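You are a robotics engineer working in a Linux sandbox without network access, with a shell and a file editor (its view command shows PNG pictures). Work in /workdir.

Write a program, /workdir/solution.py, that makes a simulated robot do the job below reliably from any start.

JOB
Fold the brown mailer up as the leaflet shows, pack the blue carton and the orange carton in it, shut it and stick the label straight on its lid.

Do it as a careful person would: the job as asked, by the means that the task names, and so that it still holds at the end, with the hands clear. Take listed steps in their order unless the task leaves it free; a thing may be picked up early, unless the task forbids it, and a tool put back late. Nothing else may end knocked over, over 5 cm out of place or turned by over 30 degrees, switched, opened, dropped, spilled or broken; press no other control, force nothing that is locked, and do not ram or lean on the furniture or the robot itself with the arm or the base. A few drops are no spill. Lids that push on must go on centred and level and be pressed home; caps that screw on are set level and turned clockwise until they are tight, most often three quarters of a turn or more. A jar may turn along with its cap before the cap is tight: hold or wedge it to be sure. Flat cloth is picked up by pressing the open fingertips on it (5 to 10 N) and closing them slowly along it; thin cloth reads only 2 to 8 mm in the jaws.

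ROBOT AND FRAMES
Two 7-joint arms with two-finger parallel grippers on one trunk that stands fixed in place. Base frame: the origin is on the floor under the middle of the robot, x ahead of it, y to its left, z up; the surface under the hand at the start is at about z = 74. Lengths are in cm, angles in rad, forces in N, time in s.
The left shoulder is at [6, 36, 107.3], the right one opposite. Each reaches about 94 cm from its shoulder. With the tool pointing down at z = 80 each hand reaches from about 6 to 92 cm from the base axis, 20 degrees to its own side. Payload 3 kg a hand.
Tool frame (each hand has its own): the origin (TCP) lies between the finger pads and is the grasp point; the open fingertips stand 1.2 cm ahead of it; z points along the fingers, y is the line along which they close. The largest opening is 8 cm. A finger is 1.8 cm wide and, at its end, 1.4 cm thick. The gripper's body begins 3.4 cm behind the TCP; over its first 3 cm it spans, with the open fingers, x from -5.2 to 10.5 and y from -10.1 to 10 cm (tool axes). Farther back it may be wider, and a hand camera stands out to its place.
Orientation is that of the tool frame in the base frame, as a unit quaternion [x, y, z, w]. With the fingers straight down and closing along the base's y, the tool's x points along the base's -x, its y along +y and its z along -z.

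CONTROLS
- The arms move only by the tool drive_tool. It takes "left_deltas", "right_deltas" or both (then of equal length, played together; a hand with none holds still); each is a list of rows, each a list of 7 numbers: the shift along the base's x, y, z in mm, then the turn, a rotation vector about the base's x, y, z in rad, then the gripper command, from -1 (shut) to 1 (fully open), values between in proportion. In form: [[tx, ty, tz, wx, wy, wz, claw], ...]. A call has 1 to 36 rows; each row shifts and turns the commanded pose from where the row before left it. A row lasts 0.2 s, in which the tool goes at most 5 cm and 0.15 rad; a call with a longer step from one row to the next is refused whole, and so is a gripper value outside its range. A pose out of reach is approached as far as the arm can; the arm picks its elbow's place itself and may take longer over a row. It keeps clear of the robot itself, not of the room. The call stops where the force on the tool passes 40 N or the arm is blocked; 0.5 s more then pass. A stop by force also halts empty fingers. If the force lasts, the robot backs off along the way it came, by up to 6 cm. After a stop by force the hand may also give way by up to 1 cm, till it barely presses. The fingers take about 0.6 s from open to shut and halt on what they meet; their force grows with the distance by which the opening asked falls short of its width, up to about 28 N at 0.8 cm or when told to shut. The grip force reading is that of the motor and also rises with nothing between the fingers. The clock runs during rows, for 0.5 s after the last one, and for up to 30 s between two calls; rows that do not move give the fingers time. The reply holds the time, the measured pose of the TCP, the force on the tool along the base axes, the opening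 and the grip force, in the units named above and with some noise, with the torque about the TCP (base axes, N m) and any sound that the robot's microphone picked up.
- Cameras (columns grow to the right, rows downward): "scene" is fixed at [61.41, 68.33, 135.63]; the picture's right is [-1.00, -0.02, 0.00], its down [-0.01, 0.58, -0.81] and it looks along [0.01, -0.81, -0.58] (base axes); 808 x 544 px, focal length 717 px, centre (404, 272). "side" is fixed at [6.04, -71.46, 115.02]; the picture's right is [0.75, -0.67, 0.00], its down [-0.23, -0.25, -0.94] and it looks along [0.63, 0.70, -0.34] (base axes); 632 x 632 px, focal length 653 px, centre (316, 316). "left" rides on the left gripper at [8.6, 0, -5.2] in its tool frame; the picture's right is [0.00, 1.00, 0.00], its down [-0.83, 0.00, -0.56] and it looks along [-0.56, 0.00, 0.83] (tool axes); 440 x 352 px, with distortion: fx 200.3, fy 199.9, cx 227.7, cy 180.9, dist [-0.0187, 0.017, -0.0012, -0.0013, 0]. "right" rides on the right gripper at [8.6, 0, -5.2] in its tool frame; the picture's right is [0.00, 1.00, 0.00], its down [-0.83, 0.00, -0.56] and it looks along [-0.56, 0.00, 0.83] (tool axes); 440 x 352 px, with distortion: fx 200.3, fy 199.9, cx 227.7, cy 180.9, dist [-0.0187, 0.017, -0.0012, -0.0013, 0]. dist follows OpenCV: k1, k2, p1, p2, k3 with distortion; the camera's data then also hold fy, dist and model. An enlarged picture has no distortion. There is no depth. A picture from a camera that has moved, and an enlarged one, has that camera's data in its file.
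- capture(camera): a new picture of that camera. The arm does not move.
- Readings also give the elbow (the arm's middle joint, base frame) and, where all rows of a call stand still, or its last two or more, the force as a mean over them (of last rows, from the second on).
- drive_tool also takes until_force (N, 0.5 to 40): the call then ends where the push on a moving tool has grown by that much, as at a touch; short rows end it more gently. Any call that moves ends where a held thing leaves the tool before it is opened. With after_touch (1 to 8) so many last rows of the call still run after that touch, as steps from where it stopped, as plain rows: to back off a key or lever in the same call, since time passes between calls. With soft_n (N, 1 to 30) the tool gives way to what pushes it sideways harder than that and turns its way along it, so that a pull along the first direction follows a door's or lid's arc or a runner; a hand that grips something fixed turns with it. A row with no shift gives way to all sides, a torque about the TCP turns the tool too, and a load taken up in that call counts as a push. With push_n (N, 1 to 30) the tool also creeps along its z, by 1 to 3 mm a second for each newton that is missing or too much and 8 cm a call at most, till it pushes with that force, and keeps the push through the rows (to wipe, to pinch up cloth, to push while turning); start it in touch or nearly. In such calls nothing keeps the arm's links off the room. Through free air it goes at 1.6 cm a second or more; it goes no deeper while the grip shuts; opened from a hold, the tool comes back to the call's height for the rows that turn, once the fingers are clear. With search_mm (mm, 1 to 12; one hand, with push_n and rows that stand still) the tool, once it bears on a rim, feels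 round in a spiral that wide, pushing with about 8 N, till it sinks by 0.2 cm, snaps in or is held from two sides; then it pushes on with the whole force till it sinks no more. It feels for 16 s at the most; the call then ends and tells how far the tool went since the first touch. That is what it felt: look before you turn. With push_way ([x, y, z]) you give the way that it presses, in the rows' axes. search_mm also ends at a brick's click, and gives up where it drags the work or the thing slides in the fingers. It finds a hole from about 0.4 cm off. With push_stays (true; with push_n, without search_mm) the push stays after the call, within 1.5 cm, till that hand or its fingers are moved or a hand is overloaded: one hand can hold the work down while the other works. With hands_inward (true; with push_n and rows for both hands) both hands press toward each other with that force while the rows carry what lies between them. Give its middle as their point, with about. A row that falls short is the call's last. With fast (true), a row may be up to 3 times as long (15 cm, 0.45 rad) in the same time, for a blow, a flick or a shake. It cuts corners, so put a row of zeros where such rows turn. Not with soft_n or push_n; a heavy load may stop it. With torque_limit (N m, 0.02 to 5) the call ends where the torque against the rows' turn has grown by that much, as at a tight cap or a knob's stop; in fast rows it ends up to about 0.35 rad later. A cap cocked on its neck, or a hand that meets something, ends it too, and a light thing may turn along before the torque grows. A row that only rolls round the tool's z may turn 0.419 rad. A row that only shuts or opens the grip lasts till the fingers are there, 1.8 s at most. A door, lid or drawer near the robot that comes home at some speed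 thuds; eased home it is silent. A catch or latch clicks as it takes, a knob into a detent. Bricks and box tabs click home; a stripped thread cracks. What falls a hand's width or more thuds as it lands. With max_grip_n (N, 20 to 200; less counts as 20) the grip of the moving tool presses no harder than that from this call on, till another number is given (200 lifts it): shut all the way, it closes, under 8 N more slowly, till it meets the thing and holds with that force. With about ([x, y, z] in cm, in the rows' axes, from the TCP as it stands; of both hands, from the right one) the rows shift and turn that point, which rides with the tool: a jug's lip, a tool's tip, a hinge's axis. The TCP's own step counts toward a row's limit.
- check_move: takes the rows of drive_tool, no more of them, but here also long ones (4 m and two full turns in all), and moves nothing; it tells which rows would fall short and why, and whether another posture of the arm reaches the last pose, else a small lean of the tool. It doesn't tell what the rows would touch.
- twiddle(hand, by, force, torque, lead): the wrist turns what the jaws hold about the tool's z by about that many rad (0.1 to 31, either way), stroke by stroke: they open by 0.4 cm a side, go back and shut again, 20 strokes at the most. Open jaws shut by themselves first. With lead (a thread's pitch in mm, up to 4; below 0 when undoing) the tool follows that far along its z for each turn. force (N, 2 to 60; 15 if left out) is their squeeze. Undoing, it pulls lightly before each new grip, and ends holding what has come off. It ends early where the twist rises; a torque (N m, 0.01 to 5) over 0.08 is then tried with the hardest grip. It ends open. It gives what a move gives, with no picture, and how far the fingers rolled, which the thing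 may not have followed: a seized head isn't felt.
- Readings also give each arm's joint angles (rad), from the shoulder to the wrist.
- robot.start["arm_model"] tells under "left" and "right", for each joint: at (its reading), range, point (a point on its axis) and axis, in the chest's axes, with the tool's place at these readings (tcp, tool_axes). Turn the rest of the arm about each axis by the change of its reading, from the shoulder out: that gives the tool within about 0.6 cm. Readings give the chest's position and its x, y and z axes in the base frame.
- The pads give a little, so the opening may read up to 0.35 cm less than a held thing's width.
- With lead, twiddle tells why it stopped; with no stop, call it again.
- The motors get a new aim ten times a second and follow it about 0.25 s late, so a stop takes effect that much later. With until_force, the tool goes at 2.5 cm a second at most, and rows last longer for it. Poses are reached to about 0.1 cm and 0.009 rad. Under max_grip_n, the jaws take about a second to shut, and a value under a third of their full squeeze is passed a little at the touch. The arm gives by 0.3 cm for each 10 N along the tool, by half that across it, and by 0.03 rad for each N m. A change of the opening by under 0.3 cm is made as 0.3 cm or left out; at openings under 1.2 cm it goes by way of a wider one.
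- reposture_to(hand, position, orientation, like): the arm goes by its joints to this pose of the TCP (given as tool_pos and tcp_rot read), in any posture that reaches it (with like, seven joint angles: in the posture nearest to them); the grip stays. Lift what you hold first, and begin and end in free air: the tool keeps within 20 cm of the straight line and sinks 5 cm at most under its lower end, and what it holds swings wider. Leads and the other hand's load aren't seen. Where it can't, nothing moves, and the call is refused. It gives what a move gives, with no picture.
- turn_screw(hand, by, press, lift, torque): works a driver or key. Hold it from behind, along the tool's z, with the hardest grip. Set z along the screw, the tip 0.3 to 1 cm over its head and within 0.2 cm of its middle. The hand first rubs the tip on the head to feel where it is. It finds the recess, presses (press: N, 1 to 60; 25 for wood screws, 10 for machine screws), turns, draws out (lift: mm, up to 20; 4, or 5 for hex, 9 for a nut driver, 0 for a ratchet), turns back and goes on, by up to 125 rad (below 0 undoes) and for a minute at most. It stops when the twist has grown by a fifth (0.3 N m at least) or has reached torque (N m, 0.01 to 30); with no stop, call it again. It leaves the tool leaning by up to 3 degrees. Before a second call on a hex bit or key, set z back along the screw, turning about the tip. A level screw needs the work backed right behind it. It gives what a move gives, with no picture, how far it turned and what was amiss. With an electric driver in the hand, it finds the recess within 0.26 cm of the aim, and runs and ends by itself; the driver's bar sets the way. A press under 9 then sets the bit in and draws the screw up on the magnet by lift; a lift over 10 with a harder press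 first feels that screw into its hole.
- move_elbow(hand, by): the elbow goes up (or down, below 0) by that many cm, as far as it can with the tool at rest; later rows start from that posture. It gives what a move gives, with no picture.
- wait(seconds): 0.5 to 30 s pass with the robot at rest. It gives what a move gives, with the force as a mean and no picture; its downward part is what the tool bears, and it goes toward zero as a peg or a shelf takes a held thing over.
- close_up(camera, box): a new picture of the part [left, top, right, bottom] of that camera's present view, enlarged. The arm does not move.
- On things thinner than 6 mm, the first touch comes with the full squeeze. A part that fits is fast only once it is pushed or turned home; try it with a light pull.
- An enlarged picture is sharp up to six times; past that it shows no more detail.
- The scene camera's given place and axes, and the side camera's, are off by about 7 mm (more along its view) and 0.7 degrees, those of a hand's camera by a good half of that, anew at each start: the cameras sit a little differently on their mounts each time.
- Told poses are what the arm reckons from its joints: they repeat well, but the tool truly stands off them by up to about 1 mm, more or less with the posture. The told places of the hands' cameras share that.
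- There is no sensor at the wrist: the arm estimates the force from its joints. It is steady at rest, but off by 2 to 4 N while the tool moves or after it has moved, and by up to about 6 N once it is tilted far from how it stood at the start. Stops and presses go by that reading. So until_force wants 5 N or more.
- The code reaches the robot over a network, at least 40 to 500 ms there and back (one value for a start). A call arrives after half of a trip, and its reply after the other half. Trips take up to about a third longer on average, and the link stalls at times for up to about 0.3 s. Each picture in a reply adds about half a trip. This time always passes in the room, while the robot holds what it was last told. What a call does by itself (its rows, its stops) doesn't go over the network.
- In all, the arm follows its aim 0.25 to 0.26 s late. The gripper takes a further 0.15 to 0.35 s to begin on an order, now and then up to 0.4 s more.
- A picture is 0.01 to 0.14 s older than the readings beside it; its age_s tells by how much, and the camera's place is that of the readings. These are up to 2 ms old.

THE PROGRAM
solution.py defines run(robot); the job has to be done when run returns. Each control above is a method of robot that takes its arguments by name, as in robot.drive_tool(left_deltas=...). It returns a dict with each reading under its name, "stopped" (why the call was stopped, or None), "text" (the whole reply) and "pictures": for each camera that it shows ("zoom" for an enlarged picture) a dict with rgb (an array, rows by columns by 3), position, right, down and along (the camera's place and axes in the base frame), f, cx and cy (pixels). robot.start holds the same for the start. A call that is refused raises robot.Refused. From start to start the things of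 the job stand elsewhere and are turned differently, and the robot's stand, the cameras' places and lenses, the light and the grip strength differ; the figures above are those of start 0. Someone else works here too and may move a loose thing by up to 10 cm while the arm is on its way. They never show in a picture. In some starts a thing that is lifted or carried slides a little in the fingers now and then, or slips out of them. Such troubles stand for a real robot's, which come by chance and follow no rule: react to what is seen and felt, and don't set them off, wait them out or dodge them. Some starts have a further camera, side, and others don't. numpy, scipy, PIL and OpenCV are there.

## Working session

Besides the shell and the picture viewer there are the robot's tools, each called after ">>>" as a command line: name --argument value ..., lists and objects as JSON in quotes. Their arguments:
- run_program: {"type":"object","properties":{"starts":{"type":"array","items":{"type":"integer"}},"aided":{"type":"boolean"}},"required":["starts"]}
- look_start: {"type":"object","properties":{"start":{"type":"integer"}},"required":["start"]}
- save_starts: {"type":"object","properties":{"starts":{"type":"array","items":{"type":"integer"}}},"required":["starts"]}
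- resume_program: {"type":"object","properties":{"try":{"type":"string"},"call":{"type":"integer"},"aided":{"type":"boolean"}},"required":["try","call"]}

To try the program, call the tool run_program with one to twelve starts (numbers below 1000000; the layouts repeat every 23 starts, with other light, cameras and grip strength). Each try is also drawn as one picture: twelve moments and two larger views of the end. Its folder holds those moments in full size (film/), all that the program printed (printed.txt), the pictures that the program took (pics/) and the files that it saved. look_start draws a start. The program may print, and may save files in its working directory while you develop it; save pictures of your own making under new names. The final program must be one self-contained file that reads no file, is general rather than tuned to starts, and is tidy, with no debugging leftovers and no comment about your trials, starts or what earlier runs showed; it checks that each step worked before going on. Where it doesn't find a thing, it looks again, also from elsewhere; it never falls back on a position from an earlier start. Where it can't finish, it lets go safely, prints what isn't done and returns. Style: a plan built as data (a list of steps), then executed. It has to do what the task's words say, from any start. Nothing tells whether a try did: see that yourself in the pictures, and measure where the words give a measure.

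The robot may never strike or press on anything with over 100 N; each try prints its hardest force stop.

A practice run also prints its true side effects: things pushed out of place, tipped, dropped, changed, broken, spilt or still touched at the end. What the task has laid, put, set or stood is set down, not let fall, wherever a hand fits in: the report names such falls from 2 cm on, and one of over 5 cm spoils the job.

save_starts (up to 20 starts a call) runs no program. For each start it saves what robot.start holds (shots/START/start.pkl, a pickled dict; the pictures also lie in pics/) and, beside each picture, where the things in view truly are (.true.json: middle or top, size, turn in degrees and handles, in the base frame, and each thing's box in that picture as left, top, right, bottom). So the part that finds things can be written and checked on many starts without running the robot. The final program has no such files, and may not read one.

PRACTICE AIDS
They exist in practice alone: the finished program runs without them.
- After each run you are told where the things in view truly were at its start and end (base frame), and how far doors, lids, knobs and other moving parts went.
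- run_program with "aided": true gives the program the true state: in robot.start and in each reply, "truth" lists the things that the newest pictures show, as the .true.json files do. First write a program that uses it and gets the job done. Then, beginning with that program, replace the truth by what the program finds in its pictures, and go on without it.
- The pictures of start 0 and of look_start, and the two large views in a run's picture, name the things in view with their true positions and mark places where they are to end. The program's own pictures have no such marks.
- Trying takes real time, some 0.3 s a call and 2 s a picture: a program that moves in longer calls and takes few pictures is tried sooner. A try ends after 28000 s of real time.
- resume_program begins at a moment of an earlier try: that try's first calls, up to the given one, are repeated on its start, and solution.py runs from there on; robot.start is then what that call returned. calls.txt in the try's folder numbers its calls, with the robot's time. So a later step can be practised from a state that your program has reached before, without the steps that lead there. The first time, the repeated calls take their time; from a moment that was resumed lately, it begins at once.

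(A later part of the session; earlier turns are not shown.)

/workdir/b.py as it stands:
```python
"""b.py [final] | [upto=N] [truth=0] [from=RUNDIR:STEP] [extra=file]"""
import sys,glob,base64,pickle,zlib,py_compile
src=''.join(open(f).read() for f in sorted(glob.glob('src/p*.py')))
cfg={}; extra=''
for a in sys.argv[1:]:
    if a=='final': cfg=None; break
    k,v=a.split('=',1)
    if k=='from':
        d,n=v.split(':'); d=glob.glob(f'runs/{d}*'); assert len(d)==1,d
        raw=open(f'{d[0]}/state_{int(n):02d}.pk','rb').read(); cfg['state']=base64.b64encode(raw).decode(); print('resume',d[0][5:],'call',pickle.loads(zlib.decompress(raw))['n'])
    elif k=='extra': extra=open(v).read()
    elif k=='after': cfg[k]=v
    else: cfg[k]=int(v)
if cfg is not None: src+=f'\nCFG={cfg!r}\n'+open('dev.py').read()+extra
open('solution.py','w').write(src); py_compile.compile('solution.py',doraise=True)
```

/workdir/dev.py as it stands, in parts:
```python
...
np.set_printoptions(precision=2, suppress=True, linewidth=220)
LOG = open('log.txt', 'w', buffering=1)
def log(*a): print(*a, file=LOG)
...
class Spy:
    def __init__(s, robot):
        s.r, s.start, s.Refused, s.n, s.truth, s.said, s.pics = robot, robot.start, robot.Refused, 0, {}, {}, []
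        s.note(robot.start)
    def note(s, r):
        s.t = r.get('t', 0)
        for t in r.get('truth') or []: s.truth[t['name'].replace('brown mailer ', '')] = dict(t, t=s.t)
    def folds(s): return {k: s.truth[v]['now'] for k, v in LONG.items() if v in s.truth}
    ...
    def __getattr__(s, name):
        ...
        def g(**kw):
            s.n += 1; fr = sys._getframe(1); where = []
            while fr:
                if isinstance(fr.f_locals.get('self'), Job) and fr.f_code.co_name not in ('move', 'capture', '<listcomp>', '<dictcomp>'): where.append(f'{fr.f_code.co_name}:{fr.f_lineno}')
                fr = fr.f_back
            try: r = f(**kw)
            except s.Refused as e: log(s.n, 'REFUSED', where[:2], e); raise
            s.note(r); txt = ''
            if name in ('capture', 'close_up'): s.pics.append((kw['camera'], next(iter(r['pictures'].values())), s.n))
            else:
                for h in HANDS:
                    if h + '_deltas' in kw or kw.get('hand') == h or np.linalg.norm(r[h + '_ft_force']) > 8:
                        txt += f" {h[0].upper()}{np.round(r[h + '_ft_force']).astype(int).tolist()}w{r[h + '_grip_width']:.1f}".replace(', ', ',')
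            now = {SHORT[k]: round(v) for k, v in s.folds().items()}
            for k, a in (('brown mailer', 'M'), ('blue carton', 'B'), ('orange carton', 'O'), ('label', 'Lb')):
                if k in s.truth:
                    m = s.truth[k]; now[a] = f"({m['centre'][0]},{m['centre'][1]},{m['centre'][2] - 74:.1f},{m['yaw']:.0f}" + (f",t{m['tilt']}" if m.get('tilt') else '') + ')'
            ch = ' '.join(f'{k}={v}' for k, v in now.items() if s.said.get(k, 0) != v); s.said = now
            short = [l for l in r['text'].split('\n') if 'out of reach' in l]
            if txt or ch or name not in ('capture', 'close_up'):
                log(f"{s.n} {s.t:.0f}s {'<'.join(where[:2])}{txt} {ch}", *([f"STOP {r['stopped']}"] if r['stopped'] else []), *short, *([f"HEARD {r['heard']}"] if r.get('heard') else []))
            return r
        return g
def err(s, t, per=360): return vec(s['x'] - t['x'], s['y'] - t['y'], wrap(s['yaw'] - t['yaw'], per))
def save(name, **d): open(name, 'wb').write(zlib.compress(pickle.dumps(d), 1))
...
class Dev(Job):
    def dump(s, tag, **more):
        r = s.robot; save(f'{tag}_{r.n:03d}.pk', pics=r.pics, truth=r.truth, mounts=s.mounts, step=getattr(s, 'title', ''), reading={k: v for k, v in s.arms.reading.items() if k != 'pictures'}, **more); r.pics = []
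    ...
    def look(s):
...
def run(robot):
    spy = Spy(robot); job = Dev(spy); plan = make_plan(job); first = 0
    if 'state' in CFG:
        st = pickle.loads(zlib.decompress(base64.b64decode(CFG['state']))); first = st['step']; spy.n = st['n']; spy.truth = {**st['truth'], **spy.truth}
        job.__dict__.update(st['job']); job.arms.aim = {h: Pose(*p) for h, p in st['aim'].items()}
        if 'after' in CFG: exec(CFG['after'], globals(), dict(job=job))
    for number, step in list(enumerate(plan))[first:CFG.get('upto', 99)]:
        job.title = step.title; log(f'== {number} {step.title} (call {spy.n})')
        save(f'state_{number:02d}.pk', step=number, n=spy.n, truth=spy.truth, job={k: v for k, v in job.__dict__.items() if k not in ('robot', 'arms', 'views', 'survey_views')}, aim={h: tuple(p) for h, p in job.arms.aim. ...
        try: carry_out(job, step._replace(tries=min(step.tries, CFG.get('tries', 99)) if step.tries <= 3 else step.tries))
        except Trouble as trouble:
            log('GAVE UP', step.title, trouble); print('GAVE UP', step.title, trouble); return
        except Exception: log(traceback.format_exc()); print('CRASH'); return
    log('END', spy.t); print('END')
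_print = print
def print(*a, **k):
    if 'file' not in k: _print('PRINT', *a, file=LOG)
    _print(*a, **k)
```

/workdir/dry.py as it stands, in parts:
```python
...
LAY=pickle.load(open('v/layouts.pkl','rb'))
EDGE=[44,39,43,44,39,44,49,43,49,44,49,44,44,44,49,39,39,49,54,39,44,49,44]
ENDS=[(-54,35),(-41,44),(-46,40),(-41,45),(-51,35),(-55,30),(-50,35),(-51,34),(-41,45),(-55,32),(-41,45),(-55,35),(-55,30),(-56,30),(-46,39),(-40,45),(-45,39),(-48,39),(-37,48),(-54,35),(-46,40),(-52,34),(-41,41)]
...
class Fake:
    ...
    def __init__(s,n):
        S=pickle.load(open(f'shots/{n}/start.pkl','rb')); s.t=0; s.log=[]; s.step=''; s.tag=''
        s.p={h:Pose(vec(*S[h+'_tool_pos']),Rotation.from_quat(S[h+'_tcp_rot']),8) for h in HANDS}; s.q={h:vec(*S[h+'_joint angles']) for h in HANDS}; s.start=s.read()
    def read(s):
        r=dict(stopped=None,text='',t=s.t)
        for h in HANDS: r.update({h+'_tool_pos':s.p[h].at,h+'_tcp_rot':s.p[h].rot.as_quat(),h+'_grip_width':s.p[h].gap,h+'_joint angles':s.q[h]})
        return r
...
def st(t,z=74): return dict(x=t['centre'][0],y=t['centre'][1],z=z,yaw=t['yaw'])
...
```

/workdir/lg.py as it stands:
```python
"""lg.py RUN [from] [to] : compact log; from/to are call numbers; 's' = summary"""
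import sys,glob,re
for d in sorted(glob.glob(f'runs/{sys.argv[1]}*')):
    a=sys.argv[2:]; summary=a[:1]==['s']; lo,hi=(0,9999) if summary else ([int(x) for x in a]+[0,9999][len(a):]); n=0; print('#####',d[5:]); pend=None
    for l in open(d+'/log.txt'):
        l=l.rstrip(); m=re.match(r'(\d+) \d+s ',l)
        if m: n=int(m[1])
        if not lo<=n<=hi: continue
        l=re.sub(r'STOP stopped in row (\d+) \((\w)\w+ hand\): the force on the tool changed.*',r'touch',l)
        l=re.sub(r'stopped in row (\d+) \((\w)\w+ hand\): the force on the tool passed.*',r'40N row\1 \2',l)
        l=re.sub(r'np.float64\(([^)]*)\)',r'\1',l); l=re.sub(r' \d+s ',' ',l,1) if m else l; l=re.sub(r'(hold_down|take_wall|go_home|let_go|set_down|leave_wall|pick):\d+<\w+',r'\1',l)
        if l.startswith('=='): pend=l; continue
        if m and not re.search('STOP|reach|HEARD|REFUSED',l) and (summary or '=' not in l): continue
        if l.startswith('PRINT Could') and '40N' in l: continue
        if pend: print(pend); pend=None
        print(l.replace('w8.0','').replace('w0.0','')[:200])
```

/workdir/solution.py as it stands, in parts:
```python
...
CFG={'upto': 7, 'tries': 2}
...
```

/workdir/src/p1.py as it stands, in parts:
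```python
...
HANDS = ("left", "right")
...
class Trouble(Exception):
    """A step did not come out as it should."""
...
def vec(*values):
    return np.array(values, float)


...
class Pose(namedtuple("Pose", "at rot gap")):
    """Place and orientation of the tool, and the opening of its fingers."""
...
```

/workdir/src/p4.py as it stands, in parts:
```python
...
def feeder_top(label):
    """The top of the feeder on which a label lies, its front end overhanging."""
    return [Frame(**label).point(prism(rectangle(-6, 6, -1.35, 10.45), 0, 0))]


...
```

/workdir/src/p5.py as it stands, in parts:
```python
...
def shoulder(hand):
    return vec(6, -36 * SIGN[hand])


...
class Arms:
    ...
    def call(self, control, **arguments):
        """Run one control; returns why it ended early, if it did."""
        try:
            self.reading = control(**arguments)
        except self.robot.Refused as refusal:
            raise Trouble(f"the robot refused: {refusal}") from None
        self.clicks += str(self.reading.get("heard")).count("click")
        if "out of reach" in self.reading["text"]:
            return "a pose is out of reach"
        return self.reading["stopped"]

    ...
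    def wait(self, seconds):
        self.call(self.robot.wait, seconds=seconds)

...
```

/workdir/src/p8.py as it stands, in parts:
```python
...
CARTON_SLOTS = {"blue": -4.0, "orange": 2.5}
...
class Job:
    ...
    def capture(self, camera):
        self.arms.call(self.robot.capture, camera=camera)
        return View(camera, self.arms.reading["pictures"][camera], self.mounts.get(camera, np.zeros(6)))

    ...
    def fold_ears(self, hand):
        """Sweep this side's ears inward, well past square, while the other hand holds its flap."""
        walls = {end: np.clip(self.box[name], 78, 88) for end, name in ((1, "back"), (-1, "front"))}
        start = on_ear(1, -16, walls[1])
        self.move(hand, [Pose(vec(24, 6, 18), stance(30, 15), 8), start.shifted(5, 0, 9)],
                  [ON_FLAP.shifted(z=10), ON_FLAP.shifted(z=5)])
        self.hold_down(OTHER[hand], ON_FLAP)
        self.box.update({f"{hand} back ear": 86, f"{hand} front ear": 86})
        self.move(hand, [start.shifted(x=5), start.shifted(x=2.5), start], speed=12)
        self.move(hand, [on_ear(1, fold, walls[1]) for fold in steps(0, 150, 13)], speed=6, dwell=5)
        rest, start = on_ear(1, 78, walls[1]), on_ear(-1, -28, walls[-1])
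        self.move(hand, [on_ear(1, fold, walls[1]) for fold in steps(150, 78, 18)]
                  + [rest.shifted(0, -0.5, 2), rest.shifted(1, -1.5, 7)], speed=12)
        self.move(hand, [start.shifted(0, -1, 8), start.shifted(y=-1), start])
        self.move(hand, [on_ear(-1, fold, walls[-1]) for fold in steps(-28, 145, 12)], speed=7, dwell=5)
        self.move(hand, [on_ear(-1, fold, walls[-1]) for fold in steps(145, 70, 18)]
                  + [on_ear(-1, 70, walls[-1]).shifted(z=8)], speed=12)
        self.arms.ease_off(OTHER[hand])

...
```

View /workdir/runs/071_start2/film.png

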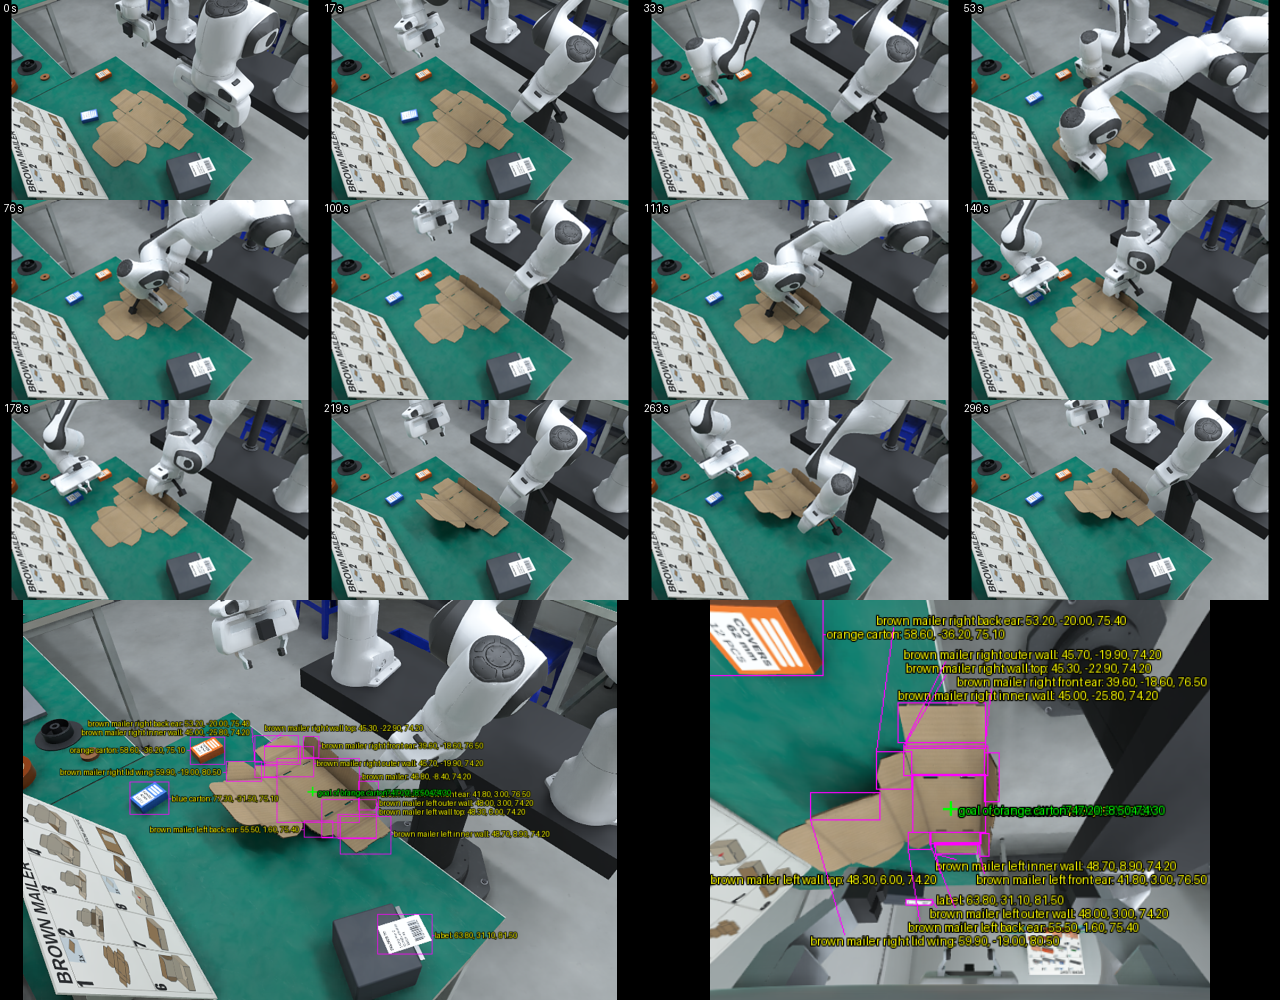

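```bash
cd /workdir && sed -i "s/l=re.sub(r' \\\\d+s ',' ',l,1)/l=re.sub(r' \\\\d+s ',' ',l,count=1)/" lg.py && cat arms.py geom.py kin.py && cat > t17.py <<'EOF'
from dry import *
for n in range(23):
    T=LAY[n]; lab=st(T['label']); ft=feeder_top(lab)[0][:4,:2]; m=st(T['brown mailer'])
    print(n,'edge',EDGE[n],ENDS[n],f"M({m['x']:.0f},{m['y']:.0f},{m['yaw']:.0f})",*[f"({c['x']:.0f},{c['y']:.0f})r{np.linalg.norm(vec(c['x'],c['y'])-shoulder('right')):.0f}" for c in (st(T[k+' carton']) for k in CARTON_SLOTS)],f"L({lab['x']:.0f},{lab['y']:.0f},{lab['yaw']:.0f})r{np.linalg.norm(vec(lab['x'],lab['y'])-shoulder('left')):.0f} feeder x>{ft[:,0].min():.0f} y>{ft[:,1].min():.0f}")
EOF
python3 t17.py
```

```text
import numpy as np
from kin import Kin
KN={h:Kin(h) for h in('left','right')}
def caps(h,q):
    """capsules: name, a, b, radius"""
    tp,R,P,X=KN[h].fk(np.array(q,float)); S,E,W,J=P[1],P[3],P[5],P[6]; z=R[:,2]; k=1 if h=='right' else -1; f=X[4]*np.sign(X[4]@(W-E))
    return [('upper',S,E,6.5),('fore',W-38.4*f,W,5.5),('bulge',W+7.5*k*X[5],W-15*f+6.5*k*X[5],5.5),('wrist',W,J,5.),('flange',J-12*z,tp-11*z,4.6)],(S,E,W,J,X)
def segd(a,b,c,d,n=25):
    t=np.linspace(0,1,n)[:,None]; U=a+(b-a)*t; V=c+(d-c)*t; return np.linalg.norm(U[:,None]-V[None],axis=2).min()
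def armarm(ql,qr): return sorted((round(float(segd(a[1],a[2],b[1],b[2])-a[3]-b[3]),1),a[0],b[0]) for a in caps('left',ql)[0] for b in caps('right',qr)[0])[:3]
def solve(h,p,R,q0=None):
    k=1 if h=='right' else -1; az=np.arctan2(p[1]+36*k,p[0]-6)
    if q0 is None:
        up=-R.apply([0,0,1]); from scipy.spatial.transform import Rotation as Ro
        ax=np.cross(up,[0,0,1]); n=np.linalg.norm(ax); x=-(Ro.from_rotvec(ax/max(n,1e-9)*np.arctan2(n,up[2]))*R).apply([1,0,0]); yaw=(np.arctan2(x[1],x[0])-k*1.3+np.pi)%(2*np.pi)+k*1.3-np.pi
        q0=[k*az,.2,0,1.95,0,1.,k*(az-yaw)]
    return KN[h].ik(p,R,q0)
def report(B,L=None,R=None,prev=None):
    Q={}; out=''
    for h,q in(('left',L),('right',R)):
        if q is None: continue
        Q[h],e=solve(h,B.P(q[0]),B.R*q[1],prev and prev.get(h)); m=KN[h].margin(Q[h]); low=min((min(c[1][2],c[2][2])-c[3]-74,c[0]) for c in caps(h,Q[h])[0])
        out+=f"{h[0]}{Q[h].round(1)} e={e:.1f} m={m.min():.2f}@{m.argmin()+1} low={low[0]:.0f} "
    if len(Q)==2: out+=str(armarm(Q['left'],Q['right'])[0])
    return out,Q
if __name__=='__main__':
    np.set_printoptions(precision=2,suppress=True,linewidth=200)
    ql=[0.447,0.349,0.145,2.203,-0.087,0.597,0.653]; qr=[0.101,1.485,1.126,0.813,-0.86,1.484,-2.358]
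    for h,q in(('left',ql),('right',qr)):
        tp,R,P,X=KN[h].fk(np.array(q)); print(tp,'\n',np.c_[P,X])
    print(armarm(ql,qr))
    print(caps('right',[0.311,0.986,-0.096,1.295,0.122,0.845,0.611])[0][1])
"""offline clearance model, mailer frame"""
import numpy as np, cv2
from scipy.spatial import ConvexHull
from scipy.spatial.transform import Rotation as Ro
from PIL import Image
class Cv:
    def __init__(s,name,V):
        s.name=name; s.V=np.array(V,float); H=ConvexHull(s.V); s.eq=np.unique(H.equations.round(5),axis=0); s.tri=H.simplices
        E=set()
        for i,t in enumerate(H.simplices):
            for k in range(3):
                if np.abs(H.equations[i]-H.equations[H.neighbors[i][k]]).max()>1e-4: E.add(tuple(sorted((t[(k+1)%3],t[(k+2)%3]))))
        s.E=sorted(E); s.S=np.vstack([np.linspace(s.V[a],s.V[b],2+int(np.linalg.norm(s.V[a]-s.V[b])/.25)) for a,b in s.E])
    def moved(s,R,t,name=None):
        o=object.__new__(Cv); o.name=name or s.name; o.V=s.V@R.T+t; o.S=s.S@R.T+t; n=s.eq[:,:3]@R.T; o.eq=np.c_[n,s.eq[:,3]-n@t]; o.E=s.E; o.tri=s.tri; return o
def dist(a,b):
    g=np.maximum(a.V.min(0)-b.V.max(0),b.V.min(0)-a.V.max(0)).max()
    if g>3: return g
    return max(g,min((a.S@b.eq[:,:3].T+b.eq[:,3]).max(1).min(),(b.S@a.eq[:,:3].T+a.eq[:,3]).max(1).min()))
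def bx(name,x,y,h): return Cv(name,[(a,b,-c) for a in x for b in y for c in h])
FING=[Cv('tip',[(x*s,y,z) for s in(1,-1) for y in(0,1.35) for x,z in((.9,-.6),(.9,1.2))]),
      Cv('shin',[(x*s,y,-h) for s in(1,-1) for x,y,h in((.9,.7,.6),(.9,1.45,.6),(1,1.65,2.35),(1,2.5,2.35))]),bx('root',(-1.05,1.05),(1.05,2.5),(2.35,3.5))]
c34,s34=.83,.56
REST=[Cv('body',[(x*s,y*t,-h) for s in(1,-1) for t in(1,-1) for x,y,h in((1.3,9.8,3.4),(2,10.2,4),(2.9,10.3,9),(2.9,9.8,11))]),
      Cv('cam',[(9.5+a*c34+b*s34,y,-6.6+a*s34-b*c34) for a in(-1.35,1.35) for b in(-1.35,1.35) for y in(-1.4,1.4)]),
      Cv('arm',[(x,y,-h+d) for x,h in((2.5,11),(9,7)) for y in(-.5,.5) for d in(-.5,.5)]),
      bx('blk',(-5.3,-2.9),(-1.5,1.5),(4.6,8.4)),
      Cv('wrist',[(4.6*np.cos(a),4.6*np.sin(a),-h) for a in np.arange(12)*np.pi/6 for h in(11,29)])]
def hand(tag,p,R,W):
    R=R.as_matrix(); out=[c.moved(R,p,tag+c.name) for c in REST]
    k=1 if tag=='L' else -1; out.append(bx('pilot',(-3.5,3.5),(3*k,9.6*k),(10.3,14.5)).moved(R,p,tag+'pilot'))
    for s,n in((1,'+'),(-1,'-')):
        Q=R@np.diag([s,s,1.]); out+=[c.moved(Q,p+Q@[0,W/2,0],tag+c.name+n) for c in FING]
    return out
def slab(name,pts): return Cv(name,[(x,y,z) for x,y in pts for z in(0,.3)])
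def rect(x0,x1,y0,y1): return [(x0,y0),(x1,y0),(x1,y1),(x0,y1)]
P={} # name: parent, hinge point, axis, solid
def add(n,par,h,ax,pts): P[n]=(par,np.array([*h,.15]),np.array([*ax,0.]),slab(n,pts))
add('base',None,(0,0),(1,0),rect(-8.8,8.8,-5.4,5.4)); add('fw','base',(0,-5.42),(-1,0),rect(-8.55,8.55,-10.7,-5.45)); add('bw','base',(0,5.42),(1,0),rect(-8.55,8.55,5.45,10.7))
add('l','bw',(0,10.7),(1,0),rect(-7.75,7.75,10.75,21.15)); add('tf','l',(0,21.15),(1,0),[(s*x,y) for s in(1,-1) for x,y in((7.25,21.2),(7.25,23.6),(6.6,25.2),(4.95,25.9))])
for s,n in((1,'r'),(-1,'l')):
    for t,m in((-1,'f'),(1,'b')): add(n+m+'e',m+'w',(s*8.55,0),(0,-s),[(s*x,t*y) for x,y in((8.6,5.7),(13.15,5.7),(13.55,6.1),(13.55,8.9),(11,10.4),(8.6,10.5))])
    add(n+'ow','base',(s*8.87,0),(0,-s),rect(s*8.9,s*14.05,-5.55,5.55)); add(n+'wt',n+'ow',(s*14.07,0),(0,-s),rect(s*14.1,s*14.8,-5.2,5.2))
    add(n+'iw',n+'wt',(s*14.83,0),(0,-s),[(s*x,t*y) for t in(1,-1) for x,y in((14.85,5.2),(20,4.85),(20.3,3.8))])
    add(n+'lw','l',(s*7.75,0),(0,-s),[(s*x,y) for x,y in((7.8,20.6),(12,19.1),(12,15.6),(11.3,14.2),(10.3,12.8),(9,11.6),(7.8,11))])
def frames(ang):
    T={}
    for n,(par,h,ax,c) in P.items():
        r=Ro.from_rotvec(ax*np.radians(ang.get(n,0))).as_matrix(); R,t=T.get(par,(np.eye(3),np.zeros(3))); T[n]=(R@r,t+R@(h-r@h))
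    return T
def box(ang): return [P[n][3].moved(*T) for n,T in frames(ang).items()]
def clear(ang,L=None,R=None,edge=-99,lim=.7,skip=()):
    B=box(ang); Hs=[hand(t,*q) for t,q in(('L',L),('R',R)) if q is not None]; out=[]
    T=bx('table',(-45,45),(edge if edge>-50 else -45,50),(0,3))
    for H in Hs:
        for a in H: out+=[(dist(a,b),a.name,b.name) for b in B+[T]]
    if len(Hs)==2: out+=[(dist(a,b),a.name,b.name) for a in Hs[0] for b in Hs[1]]
    return ' '.join(f'{a}/{b}={d:.2f}' for d,a,b in sorted(out) if d<lim and not any(k in a+'/'+b for k in skip))
def draw(ang,L=None,R=None,views=((0,0),(90,0),(0,90),(35,30)),S=9,c=(0,2,9),size=400):
    C=[(b,(200,150,90)) for b in box(ang)]
    for t,q,col in(('L',L,(120,150,255)),('R',R,(255,130,130))):
        if q is not None: C+=[(b,col) for b in hand(t,*q)]
    ims=[]
    for az,el in views:
        M=(Ro.from_euler('x',el,degrees=True)*Ro.from_euler('z',-az,degrees=True)).as_matrix(); im=np.full((size,size,3),255,np.uint8)
        f=lambda V:np.c_[size/2+((V-c)@M.T)[:,0]*S,size/2-((V-c)@M.T)[:,2]*S].astype(np.int32)
        for b,col in C:
            o=im.copy(); U=f(b.V); cv2.fillConvexPoly(o,cv2.convexHull(U),col); im=cv2.addWeighted(im,.75,o,.25,0)
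            for i,j in b.E: cv2.line(im,tuple(map(int,U[i])),tuple(map(int,U[j])),tuple(int(x*.6) for x in col),1)
        ims.append(im)
    return np.hstack(ims)
def save(ims): Image.fromarray(np.vstack(ims)).save('/workdir/v/a.png')
import numpy as np, pickle
from scipy.spatial.transform import Rotation as Ro
_S=pickle.load(open('/workdir/shots/0/start.pkl','rb'))
MODEL=_S['arm_model']; CH=np.array([0,0.02,107.29])
def rot(a,t):
    K=np.array([[0,-a[2],a[1]],[a[2],0,-a[0]],[-a[1],a[0],0]]); return np.eye(3)+np.sin(t)*K+(1-np.cos(t))*K@K
class Kin:
    def __init__(s,h):
        m=MODEL[h]; s.at=np.array(m['at']); s.rng=np.array(m['range']); s.pt=np.array(m['point'])+CH
        s.ax=np.array(m['axis']); s.ax/=np.linalg.norm(s.ax,axis=1)[:,None]; s.tcp=np.array(m['tcp'])+CH; s.R0=np.array(m['tool_axes']).T
    def fk(s,q):
        R=np.eye(3); t=np.zeros(3); P=[];X=[]
        for i in range(7):
            P.append(R@s.pt[i]+t); X.append(R@s.ax[i]); r=rot(s.ax[i],q[i]-s.at[i])
            t=t+R@(s.pt[i]-r@s.pt[i]); R=R@r
        return R@s.tcp+t,R@s.R0,np.array(P),np.array(X)
    def ik(s,p,R,q,n=60,center=0.0):
        R=R.as_matrix(); q=np.array(q,float); mid=s.rng.mean(1); half=(s.rng[:,1]-s.rng[:,0])/2
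        for i in range(n):
            tp,tR,P,X=s.fk(q); e=np.r_[(p-tp)/30,Ro.from_matrix(R@tR.T).as_rotvec()]
            if np.linalg.norm(e)<1e-4 and center==0: break
            J=np.vstack([np.cross(X,tp-P).T/30,X.T]); Jp=J.T@np.linalg.inv(J@J.T+1e-4*np.eye(6))
            d=Jp@e; g=-((q-mid)/half)**5*center; d=d+g-Jp@(J@g)
            d*=min(1,.4/max(1e-9,np.abs(d).max())); q=np.clip(q+d,s.rng[:,0],s.rng[:,1])
        tp,tR,P,X=s.fk(q)
        return q,np.linalg.norm(p-tp)+30*Ro.from_matrix(R@tR.T).magnitude()
    def margin(s,q): return np.minimum(q-s.rng[:,0],s.rng[:,1]-q)
0 edge 44 (-54, 35) M(59,-3,-157) (62,-42)r56 (52,-36)r46 L(69,24,-77)r64 feeder x>67 y>18
1 edge 39 (-41, 44) M(58,6,-61) (61,-22)r57 (74,-24)r69 L(70,34,-70)r64 feeder x>67 y>28
2 edge 43 (-46, 40) M(59,-1,-84) (78,-18)r74 (59,-36)r53 L(64,31,-115)r58 feeder x>60 y>21
3 edge 44 (-41, 45) M(64,0,61) (71,-19)r67 (74,-33)r69 L(79,36,-124)r73 feeder x>75 y>25
4 edge 39 (-51, 35) M(64,-4,173) (72,-37)r66 (56,-39)r50 L(74,20,-61)r70 feeder x>70 y>14
5 edge 44 (-55, 30) M(62,-19,-90) (88,-41)r82 (70,-45)r65 L(60,15,-105)r58 feeder x>57 y>6
6 edge 49 (-50, 35) M(65,-11,-123) (91,-36)r85 (68,-38)r62 L(71,22,-62)r67 feeder x>67 y>16
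7 edge 43 (-51, 34) M(57,-19,-47) (77,-36)r71 (78,-45)r72 L(80,21,-65)r75 feeder x>76 y>15
8 edge 49 (-41, 45) M(68,-12,-3) (68,-36)r62 (58,-34)r52 L(73,34,-109)r67 feeder x>69 y>25
9 edge 44 (-55, 32) M(67,-22,40) (62,-47)r57 (78,-41)r72 L(69,10,-121)r68 feeder x>65 y>-1
10 edge 49 (-41, 45) M(65,1,53) (62,-26)r57 (76,-23)r71 L(85,29,-62)r80 feeder x>81 y>23
11 edge 44 (-55, 35) M(61,6,175) (70,-30)r64 (69,-42)r63 L(72,24,-99)r67 feeder x>69 y>17
12 edge 44 (-55, 30) M(63,-9,-123) (64,-46)r59 (82,-34)r76 L(72,16,-84)r69 feeder x>70 y>9
13 edge 44 (-56, 30) M(66,-10,118) (54,-38)r48 (70,-42)r64 L(72,21,-89)r67 feeder x>70 y>15
14 edge 49 (-46, 39) M(67,3,152) (72,-27)r67 (57,-29)r51 L(68,27,-58)r63 feeder x>64 y>21
15 edge 39 (-40, 45) M(61,12,-163) (49,-24)r44 (60,-29)r55 L(52,33,-68)r46 feeder x>48 y>27
16 edge 39 (-45, 39) M(60,-11,34) (71,-27)r66 (53,-33)r47 L(50,24,-70)r46 feeder x>47 y>18
17 edge 49 (-48, 39) M(67,11,-148) (59,-31)r53 (59,-13)r58 L(76,32,-88)r71 feeder x>75 y>26
18 edge 54 (-37, 48) M(68,5,158) (68,-27)r62 (83,-19)r79 L(88,42,-114)r82 feeder x>84 y>32
19 edge 39 (-54, 35) M(58,-19,-23) (52,-38)r46 (77,-38)r71 L(50,10,-65)r51 feeder x>46 y>4
20 edge 44 (-46, 40) M(65,11,-172) (64,-40)r59 (70,-29)r64 L(60,32,-106)r54 feeder x>57 y>23
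21 edge 49 (-52, 34) M(64,-28,-18) (66,-45)r61 (78,-45)r73 L(72,24,-76)r67 feeder x>69 y>18
22 edge 44 (-41, 41) M(68,-7,44) (75,-34)r69 (55,-31)r49 L(77,30,-93)r72 feeder x>76 y>24
```

```bash
cd /workdir && python3 - <<'EOF'
s=open('dev.py').read()
s=s.replace("s.note(r); txt = ''\n","s.note(r); txt = ''\n            pickle.dump(dict(n=s.n, where=where, kw=kw, r={k: v for k, v in r.items() if k not in ('pictures', 'truth', 'text')}), TRACE); TRACE.flush()\n")
s=s.replace("LOG = open(","TRACE = open('trace.pk', 'wb')\nLOG = open(")
s=s.replace("""            return r
        return g""","""            if r['stopped'] and ('its limit' in r['stopped'] or 'blocked' in r['stopped']) and CFG.get('stoppics', 1):
                for c in ('scene', 'side')[:1 + ('side' in s.start['pictures'])]: s.n += 1; s.r.capture(camera=c)
            return r
        return g""")
s=s.replace("s.n, s.truth, s.said, s.pics = robot, robot.start, robot.Refused, 0,","s.n, s.truth, s.said, s.pics = robot, robot.start, robot.Refused, 0,")
s=s.replace("        s.t = r.get('t', 0)\n","        s.t = r.get('t', getattr(s, 't', 0))\n")
s=s.replace("job.__dict__.update(st['job'])","spy.said = {}; job.__dict__.update(st['job'])")
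s=s.replace("    log('END', spy.t); print('END')","    save(f'state_{number + 1:02d}.pk', step=number + 1, n=spy.n, truth=spy.truth, job={k: v for k, v in job.__dict__.items() if k not in ('robot', 'arms', 'views', 'survey_views')}, aim={h: tuple(p) for h, p in job.arms.aim.items()})\n    log('END', spy.t); print('END')")
s=s.replace("    _print(*a, **k)","    if 'file' in k or not str(a[0]).startswith('Could'): _print(*a, **k)")
open('dev.py','w').write(s)
# a state for step 7 of the first try, from its last look
import pickle,zlib,glob
for f in sorted(glob.glob('src/p*.py')): exec(open(f).read())
L=lambda f:pickle.loads(zlib.decompress(open(f,'rb').read()))
st=L('runs/071_start7/state_06.pk'); lk=L(sorted(glob.glob('runs/071_start7/look_*.pk'))[-1]); T=lk['truth']; R=lk['reading']
st.update(step=7,n=134,truth=T,aim={h:(vec(*R[h+'_tool_pos']),Rotation.from_quat(R[h+'_tcp_rot']),8) for h in HANDS})
m=T['brown mailer']; st['job']['box'].update(x=m['centre'][0],y=m['centre'][1],yaw=m['yaw'],back=88)
open('runs/071_start7/state_07.pk','wb').write(zlib.compress(pickle.dumps(st)))
EOF
sed -i 's/start = on_ear(1, -16, walls\[1\])/start = on_ear(1, -30, walls[1])/' src/p8.py; tail -2 runs/071_start7/calls.txt; python3 b.py from=071_start7:7 tries=2
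```

```text
133 252.7 s capture
134 252.8 s captureTraceback (most recent call last):
  File "<stdin>", line 20, in <module>
KeyError: 'left_tool_pos'
Traceback (most recent call last):
  File "/workdir/b.py", line 10, in <module>
    raw=open(f'{d[0]}/state_{int(n):02d}.pk','rb').read(); cfg['state']=base64.b64encode(raw).decode(); print('resume',d[0][5:],'call',pickle.loads(zlib.decompress(raw))['n'])
        ~~~~^^^^^^^^^^^^^^^^^^^^^^^^^^^^^^^^^^^^^^
FileNotFoundError: [Errno 2] No such file or directory: 'runs/071_start7/state_07.pk'
```

>>> resume_program --try "071_start7" --call 134 --aided true

```text
start 7: the program ran to its end; ended at 261 s after 10 calls; force stops 3, the hardest at 40 N; side effects: none; picture: runs/072_start7/film.png
truly, at the start (base frame, cm): brown mailer middle [57.1, -19.0, 74.1], turned -47.0 degrees; blue carton middle [76.6, -35.7, 75.1], turned 106.0 degrees; brown mailer inside top [57.4, -18.7, 74.3], turned -47.0 degrees; orange carton middle [77.6, -45.3, 75.1], turned 121.0 degrees; label middle [79.9, 20.9, 81.5], turned -65.0 degrees; brown mailer left lid wing middle [62.4, -1.0, 74.1], turned to 0.0 degrees (shut 90.0, open 0.0); brown mailer right front ear middle [58.6, -32.3, 74.1], turned to -0.0 degrees (shut 90.0, open 0.0); brown mailer left back ear middle [55.5, -5.6, 74.1], turned to 0.0 degrees (shut 90.0, open 0.0); brown mailer front wall middle [51.2, -24.4, 74.1], turned to 0.0 degrees (shut 90.0, open 0.0); brown mailer right wall top middle [66.9, -29.6, 74.1], turned to 0.0 degrees (shut 90.0, open 0.0); brown mailer left inner wall middle [45.3, -6.1, 74.1], turned to 0.0 degrees (shut 90.0, open 0.0); brown mailer right inner wall middle [68.8, -31.8, 74.1], turned to 0.0 degrees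 (shut 90.0, open 0.0); brown mailer right outer wall middle [64.8, -27.4, 74.1], turned to -0.0 degrees (shut 90.0, open 0.0); brown mailer left wall top middle [47.3, -8.3, 74.1], turned to 0.0 degrees (shut 90.0, open 0.0); brown mailer tuck flap middle [74.3, -3.1, 74.1], turned to -0.0 degrees (shut 90.0, open 0.0); brown mailer lid middle [68.8, -8.2, 74.1], turned to -0.0 degrees (shut 90.0, open 0.0)
truly, at the end (base frame, cm): brown mailer middle [47.0, 0.9, 74.2], turned -87.0 degrees; blue carton middle [76.6, -35.7, 75.1], turned 106.0 degrees; brown mailer inside top [47.4, 0.9, 74.3], turned -87.0 degrees; orange carton middle [77.6, -45.3, 75.1], turned 121.0 degrees; label middle [79.9, 20.9, 81.5], turned -65.0 degrees; brown mailer tuck flap middle [52.8, 1.2, 92.2], turned to 0.0 degrees (shut 90.0, open 0.0); brown mailer left lid wing middle [52.1, 10.8, 84.8], turned to 1.3 degrees (shut 90.0, open 0.0); brown mailer lid middle [52.7, 1.2, 84.7], turned to 1.4 degrees (shut 90.0, open 0.0); brown mailer right lid wing middle [53.0, -8.4, 84.8], turned to 5.9 degrees (shut 90.0, open 0.0); brown mailer left back ear middle [52.5, 12.0, 76.6], turned to -16.1 degrees (shut 90.0, open 0.0); brown mailer back wall middle [52.5, 1.2, 76.8], turned to 87.7 degrees (shut 90.0, open 0.0); brown mailer right back ear middle [53.7, -9.5, 76.6], turned to -16.0 degrees (shut 90.0, open 0.0); brown mailer left wall top middle [46.2, 15.3, 74.2], turned to -0.4 degrees (shut 90.0, open 0.0); label feeder middle [84.0, 22.8, 77.7], turned -65.0 degrees; brown mailer left outer wall middle [46.3, 12.4, 74.2], turned to -0.1 degrees (shut 90.0, open 0.0); brown mailer left inner wall middle [46.0, 18.3, 74.1], turned to 0.4 degrees (shut 90.0, open 0.0)
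truly, parts that move: brown mailer left lid wing turns from 90 (shut) to 0 (open) degrees: 0 at the start, 0 to 2.4 on the way, 1.3 at the end; brown mailer right front ear turns from 90 (shut) to 0 (open) degrees: -0 at the start, -29.2 to 0.6 on the way, -10.4 at the end; brown mailer left back ear turns from 90 (shut) to 0 (open) degrees: 0 at the start, -40.2 to 0.5 on the way, -16.1 at the end; brown mailer front wall turns from 90 (shut) to 0 (open) degrees: 0 at the start, -0.1 to 147.3 on the way, 72.7 at the end; brown mailer right wall top turns from 90 (shut) to 0 (open) degrees: 0 at the start, 0 to 1.3 on the way, 1 at the end; brown mailer left inner wall turns from 90 (shut) to 0 (open) degrees: 0 at the start, 0 to 1.3 on the way, 0.4 at the end; brown mailer right inner wall turns from 90 (shut) to 0 (open) degrees: 0 at the start, 0 to 1.1 on the way, 1 at the end; brown mailer right outer wall turns from 90 (shut) to 0 (open) degrees: -0 at the start, -0 to 0.7 on the way, 0 at the end
Could not find the things this time: the mailer's outline is not as expected.
CRASH
```

```bash
cd /workdir && python3 lg.py 072
```

```text
##### 072_start7
== 0 find the things (call 0)
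1 survey:979 Lfe=-11 Lbe=-16 Lw=1 Rbe=-16 Rt=1 Ri=1 Rw=6 M=(47.0,0.9,0.2,-87) B=(76.6,-35.7,1.1,106) O=(77.6,-45.3,1.1,121) Lb=(79.9,20.9,7.5,-65)
2 survey:983 L[1,-2,-1] R[-1,0,-2] bw=88 l=1
PRINT Could not find the things this time: the mailer's outline is not as expected.
Traceback (most recent call last):
  File "solution.py", line 1367, in carry_out
    step.action()
    ~~~~~~~~~~~^^
  File "solution.py", line 1443, in survey
    try: Job.survey(s)
         ~~~~~~~~~~^^^
  File "solution.py", line 988, in survey
    self.box = self.calibrate(find_blank(views, TABLE_HEIGHT))
               ~~~~~~~~~~~~~~^^^^^^^^^^^^^^^^^^^^^^^^^^^^^^^^^
  File "solution.py", line 1009, in calibrate
    raise Trouble("the mailer's outline is not as expected")
<run_path>.Trouble: the mailer's outline is not as expected

During handling of the above exception, another exception occurred:

Traceback (most recent call last):
  File "solution.py", line 1471, in run
    try: carry_out(job, step._replace(tries=min(step.tries, CFG.get('tries', 99)) if step.tries <= 3 else step.tries))
         ~~~~~~~~~^^^^^^^^^^^^^^^^^^^^^^^^^^^^^^^^^^^^^^^^^^^^^^^^^^^^^^^^^^^^^^^^^^^^^^^^^^^^^^^^^^^^^^^^^^^^^^^^^^^^
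  File "solution.py", line 1370, in carry_out
    job.let_go()
    ~~~~~~~~~~^^
  File "solution.py", line 941, in let_go
    self.arms.settle(hand)
    ~~~~~~~~~~~~~~~~^^^^^^
  File "solution.py", line 502, in settle
    self.aim[hand] = self.pose(hand).opened(self.aim[hand].gap)
                     ~~~~~~~~~^^^^^^
  File "solution.py", line 496, in pose
    return Pose(vec(*self.reading[f"{hand}_tool_pos"]),
                     ~~~~~~~~~~~~^^^^^^^^^^^^^^^^^^^^
KeyError: 'left_tool_pos'

PRINT CRASH
```

```bash
cd /workdir && python3 - <<'EOF'
s=open('src/p5.py').read()
s=s.replace('''            self.reading = control(**arguments)
        except self.robot.Refused as refusal:
            raise Trouble(f"the robot refused: {refusal}") from None
        self.clicks += str(self.reading.get("heard")).count("click")
        if "out of reach" in self.reading["text"]:
            return "a pose is out of reach"
        return self.reading["stopped"]''','''            reply = control(**arguments)
        except self.robot.Refused as refusal:
            raise Trouble(f"the robot refused: {refusal}") from None
        self.reading = {**self.reading, **reply}
        self.clicks += str(reply.get("heard")).count("click")
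        return reply["stopped"] or ("a pose is out of reach" if "out of reach" in reply["text"] else None)''')
open('src/p5.py','w').write(s)
s=open('dev.py').read()
s=s.replace("    spy = Spy(robot); job = Dev(spy)","    spy = Spy(robot)\n    if 'left_tool_pos' not in spy.start: spy.start = {**robot.wait(seconds=.5), 'pictures': {}}\n    job = Dev(spy)")
s=s.replace("spy.n = st['n']","spy.n = st['n'] + 1")
s=s.replace("        if 'after' in CFG:","        job.title = 'resume'; job.look()\n        if 'after' in CFG:")
s=s.replace("for c in ('scene', 'side')[:1 + ('side' in s.start['pictures'])]: s.n += 1; s.r.capture(camera=c)","for c in ('scene', 'side'):\n                    with suppress(s.Refused): s.r.capture(camera=c); s.n += 1")
open('dev.py','w').write(s)
import pickle,zlib,glob
for f in sorted(glob.glob('src/p*.py')): exec(open(f).read())
L=lambda f:pickle.loads(zlib.decompress(open(f,'rb').read()))
st=L('runs/071_start7/state_06.pk')
st.update(step=7,n=134); st['job']['box'].update(x=47,y=.9,yaw=-87,back=88)
open('runs/071_start7/state_07.pk','wb').write(zlib.compress(pickle.dumps(st)))
s=open('dev.py').read()
s=s.replace("; job.arms.aim = {h: Pose(*p) for h, p in st['aim'].items()}","")
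open('dev.py','w').write(s)
EOF
python3 b.py from=071_start7:7 tries=2
```

```text
resume 071_start7 call 134
```

>>> resume_program --try "071_start7" --call 134 --aided true

```text
start 7: the program ran to its end; ended at 693 s after 220 calls; force stops 1, the hardest at 42 N; side effects: none; picture: runs/073_start7/film.png
truly, at the start (base frame, cm): brown mailer middle [57.1, -19.0, 74.1], turned -47.0 degrees; blue carton middle [76.6, -35.7, 75.1], turned 106.0 degrees; brown mailer inside top [57.4, -18.7, 74.3], turned -47.0 degrees; orange carton middle [77.6, -45.3, 75.1], turned 121.0 degrees; label middle [79.9, 20.9, 81.5], turned -65.0 degrees; brown mailer left lid wing middle [62.4, -1.0, 74.1], turned to 0.0 degrees (shut 90.0, open 0.0); brown mailer right front ear middle [58.6, -32.3, 74.1], turned to -0.0 degrees (shut 90.0, open 0.0); brown mailer left back ear middle [55.5, -5.6, 74.1], turned to 0.0 degrees (shut 90.0, open 0.0); brown mailer front wall middle [51.2, -24.4, 74.1], turned to 0.0 degrees (shut 90.0, open 0.0); brown mailer right wall top middle [66.9, -29.6, 74.1], turned to 0.0 degrees (shut 90.0, open 0.0); brown mailer left inner wall middle [45.3, -6.1, 74.1], turned to 0.0 degrees (shut 90.0, open 0.0); brown mailer right inner wall middle [68.8, -31.8, 74.1], turned to 0.0 degrees (shut 90.0, open 0.0); brown mailer right outer wall middle [64.8, -27.4, 74.1], turned to -0.0 degrees (shut 90.0, open 0.0); brown mailer left wall top middle [47.3, -8.3, 74.1], turned to 0.0 degrees (shut 90.0, open 0.0); brown mailer tuck flap middle [74.3, -3.1, 74.1], turned to -0.0 degrees (shut 90.0, open 0.0); brown mailer lid middle [68.8, -8.2, 74.1], turned to -0.0 degrees (shut 90.0, open 0.0)
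truly, at the end (base frame, cm): brown mailer middle [57.9, -3.2, 74.1], turned -89.0 degrees; blue carton middle [57.6, 1.9, 75.4], turned 90.0 degrees; brown mailer inside top [58.3, -3.1, 74.3], turned -89.0 degrees; orange carton middle [58.2, -5.2, 75.4], turned 93.0 degrees; label middle [79.9, 20.9, 81.5], turned -65.0 degrees; brown mailer right lid wing middle [63.5, -12.7, 84.8], turned to -1.3 degrees (shut 90.0, open 0.0); brown mailer right wall top middle [58.1, -11.7, 79.5], turned to 85.1 degrees (shut 90.0, open 0.0); brown mailer tuck flap middle [63.0, -3.0, 92.2], turned to 0.0 degrees (shut 90.0, open 0.0); brown mailer right outer wall middle [58.1, -12.0, 76.8], turned to 89.5 degrees (shut 90.0, open 0.0); brown mailer right inner wall middle [58.1, -11.3, 76.9], turned to 94.1 degrees (shut 90.0, open 0.0); brown mailer right back ear middle [61.3, -11.6, 76.7], turned to 89.4 degrees (shut 90.0, open 0.0); brown mailer left lid wing middle [62.9, 6.6, 84.8], turned to 6.8 degrees (shut 90.0, open 0.0); brown mailer lid middle [63.3, -3.0, 84.7], turned to 4.4 degrees (shut 90.0, open 0.0); brown mailer left wall top middle [57.7, 9.7, 78.0], turned to 42.8 degrees (shut 90.0, open 0.0); brown mailer left inner wall middle [57.7, 7.5, 79.6], turned to 66.1 degrees (shut 90.0, open 0.0); brown mailer left outer wall middle [57.7, 7.7, 75.9], turned to 41.0 degrees (shut 90.0, open 0.0)
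truly, parts that move: brown mailer left lid wing turns from 90 (shut) to 0 (open) degrees: 0 at the start, 0 to 20.7 on the way, 6.8 at the end; brown mailer right front ear turns from 90 (shut) to 0 (open) degrees: -0 at the start, -10.5 to 154.7 on the way, 89.5 at the end; brown mailer left back ear turns from 90 (shut) to 0 (open) degrees: 0 at the start, -16.1 to 150.2 on the way, 86.2 at the end; brown mailer front wall turns from 90 (shut) to 0 (open) degrees: 0 at the start, 0 to 91.5 on the way, 89.7 at the end; brown mailer right wall top turns from 90 (shut) to 0 (open) degrees: 0 at the start, -0.5 to 86.7 on the way, 85.1 at the end; brown mailer left inner wall turns from 90 (shut) to 0 (open) degrees: 0 at the start, 0 to 115.8 on the way, 66.1 at the end; brown mailer right inner wall turns from 90 (shut) to 0 (open) degrees: 0 at the start, 0 to 105 on the way, 94.1 at the end; brown mailer right outer wall turns from 90 (shut) to 0 (open) degrees: -0 at the start, -0.1 to 90.3 on the way, 89.5 at the end
GAVE UP fold the left wing every try has failed
```

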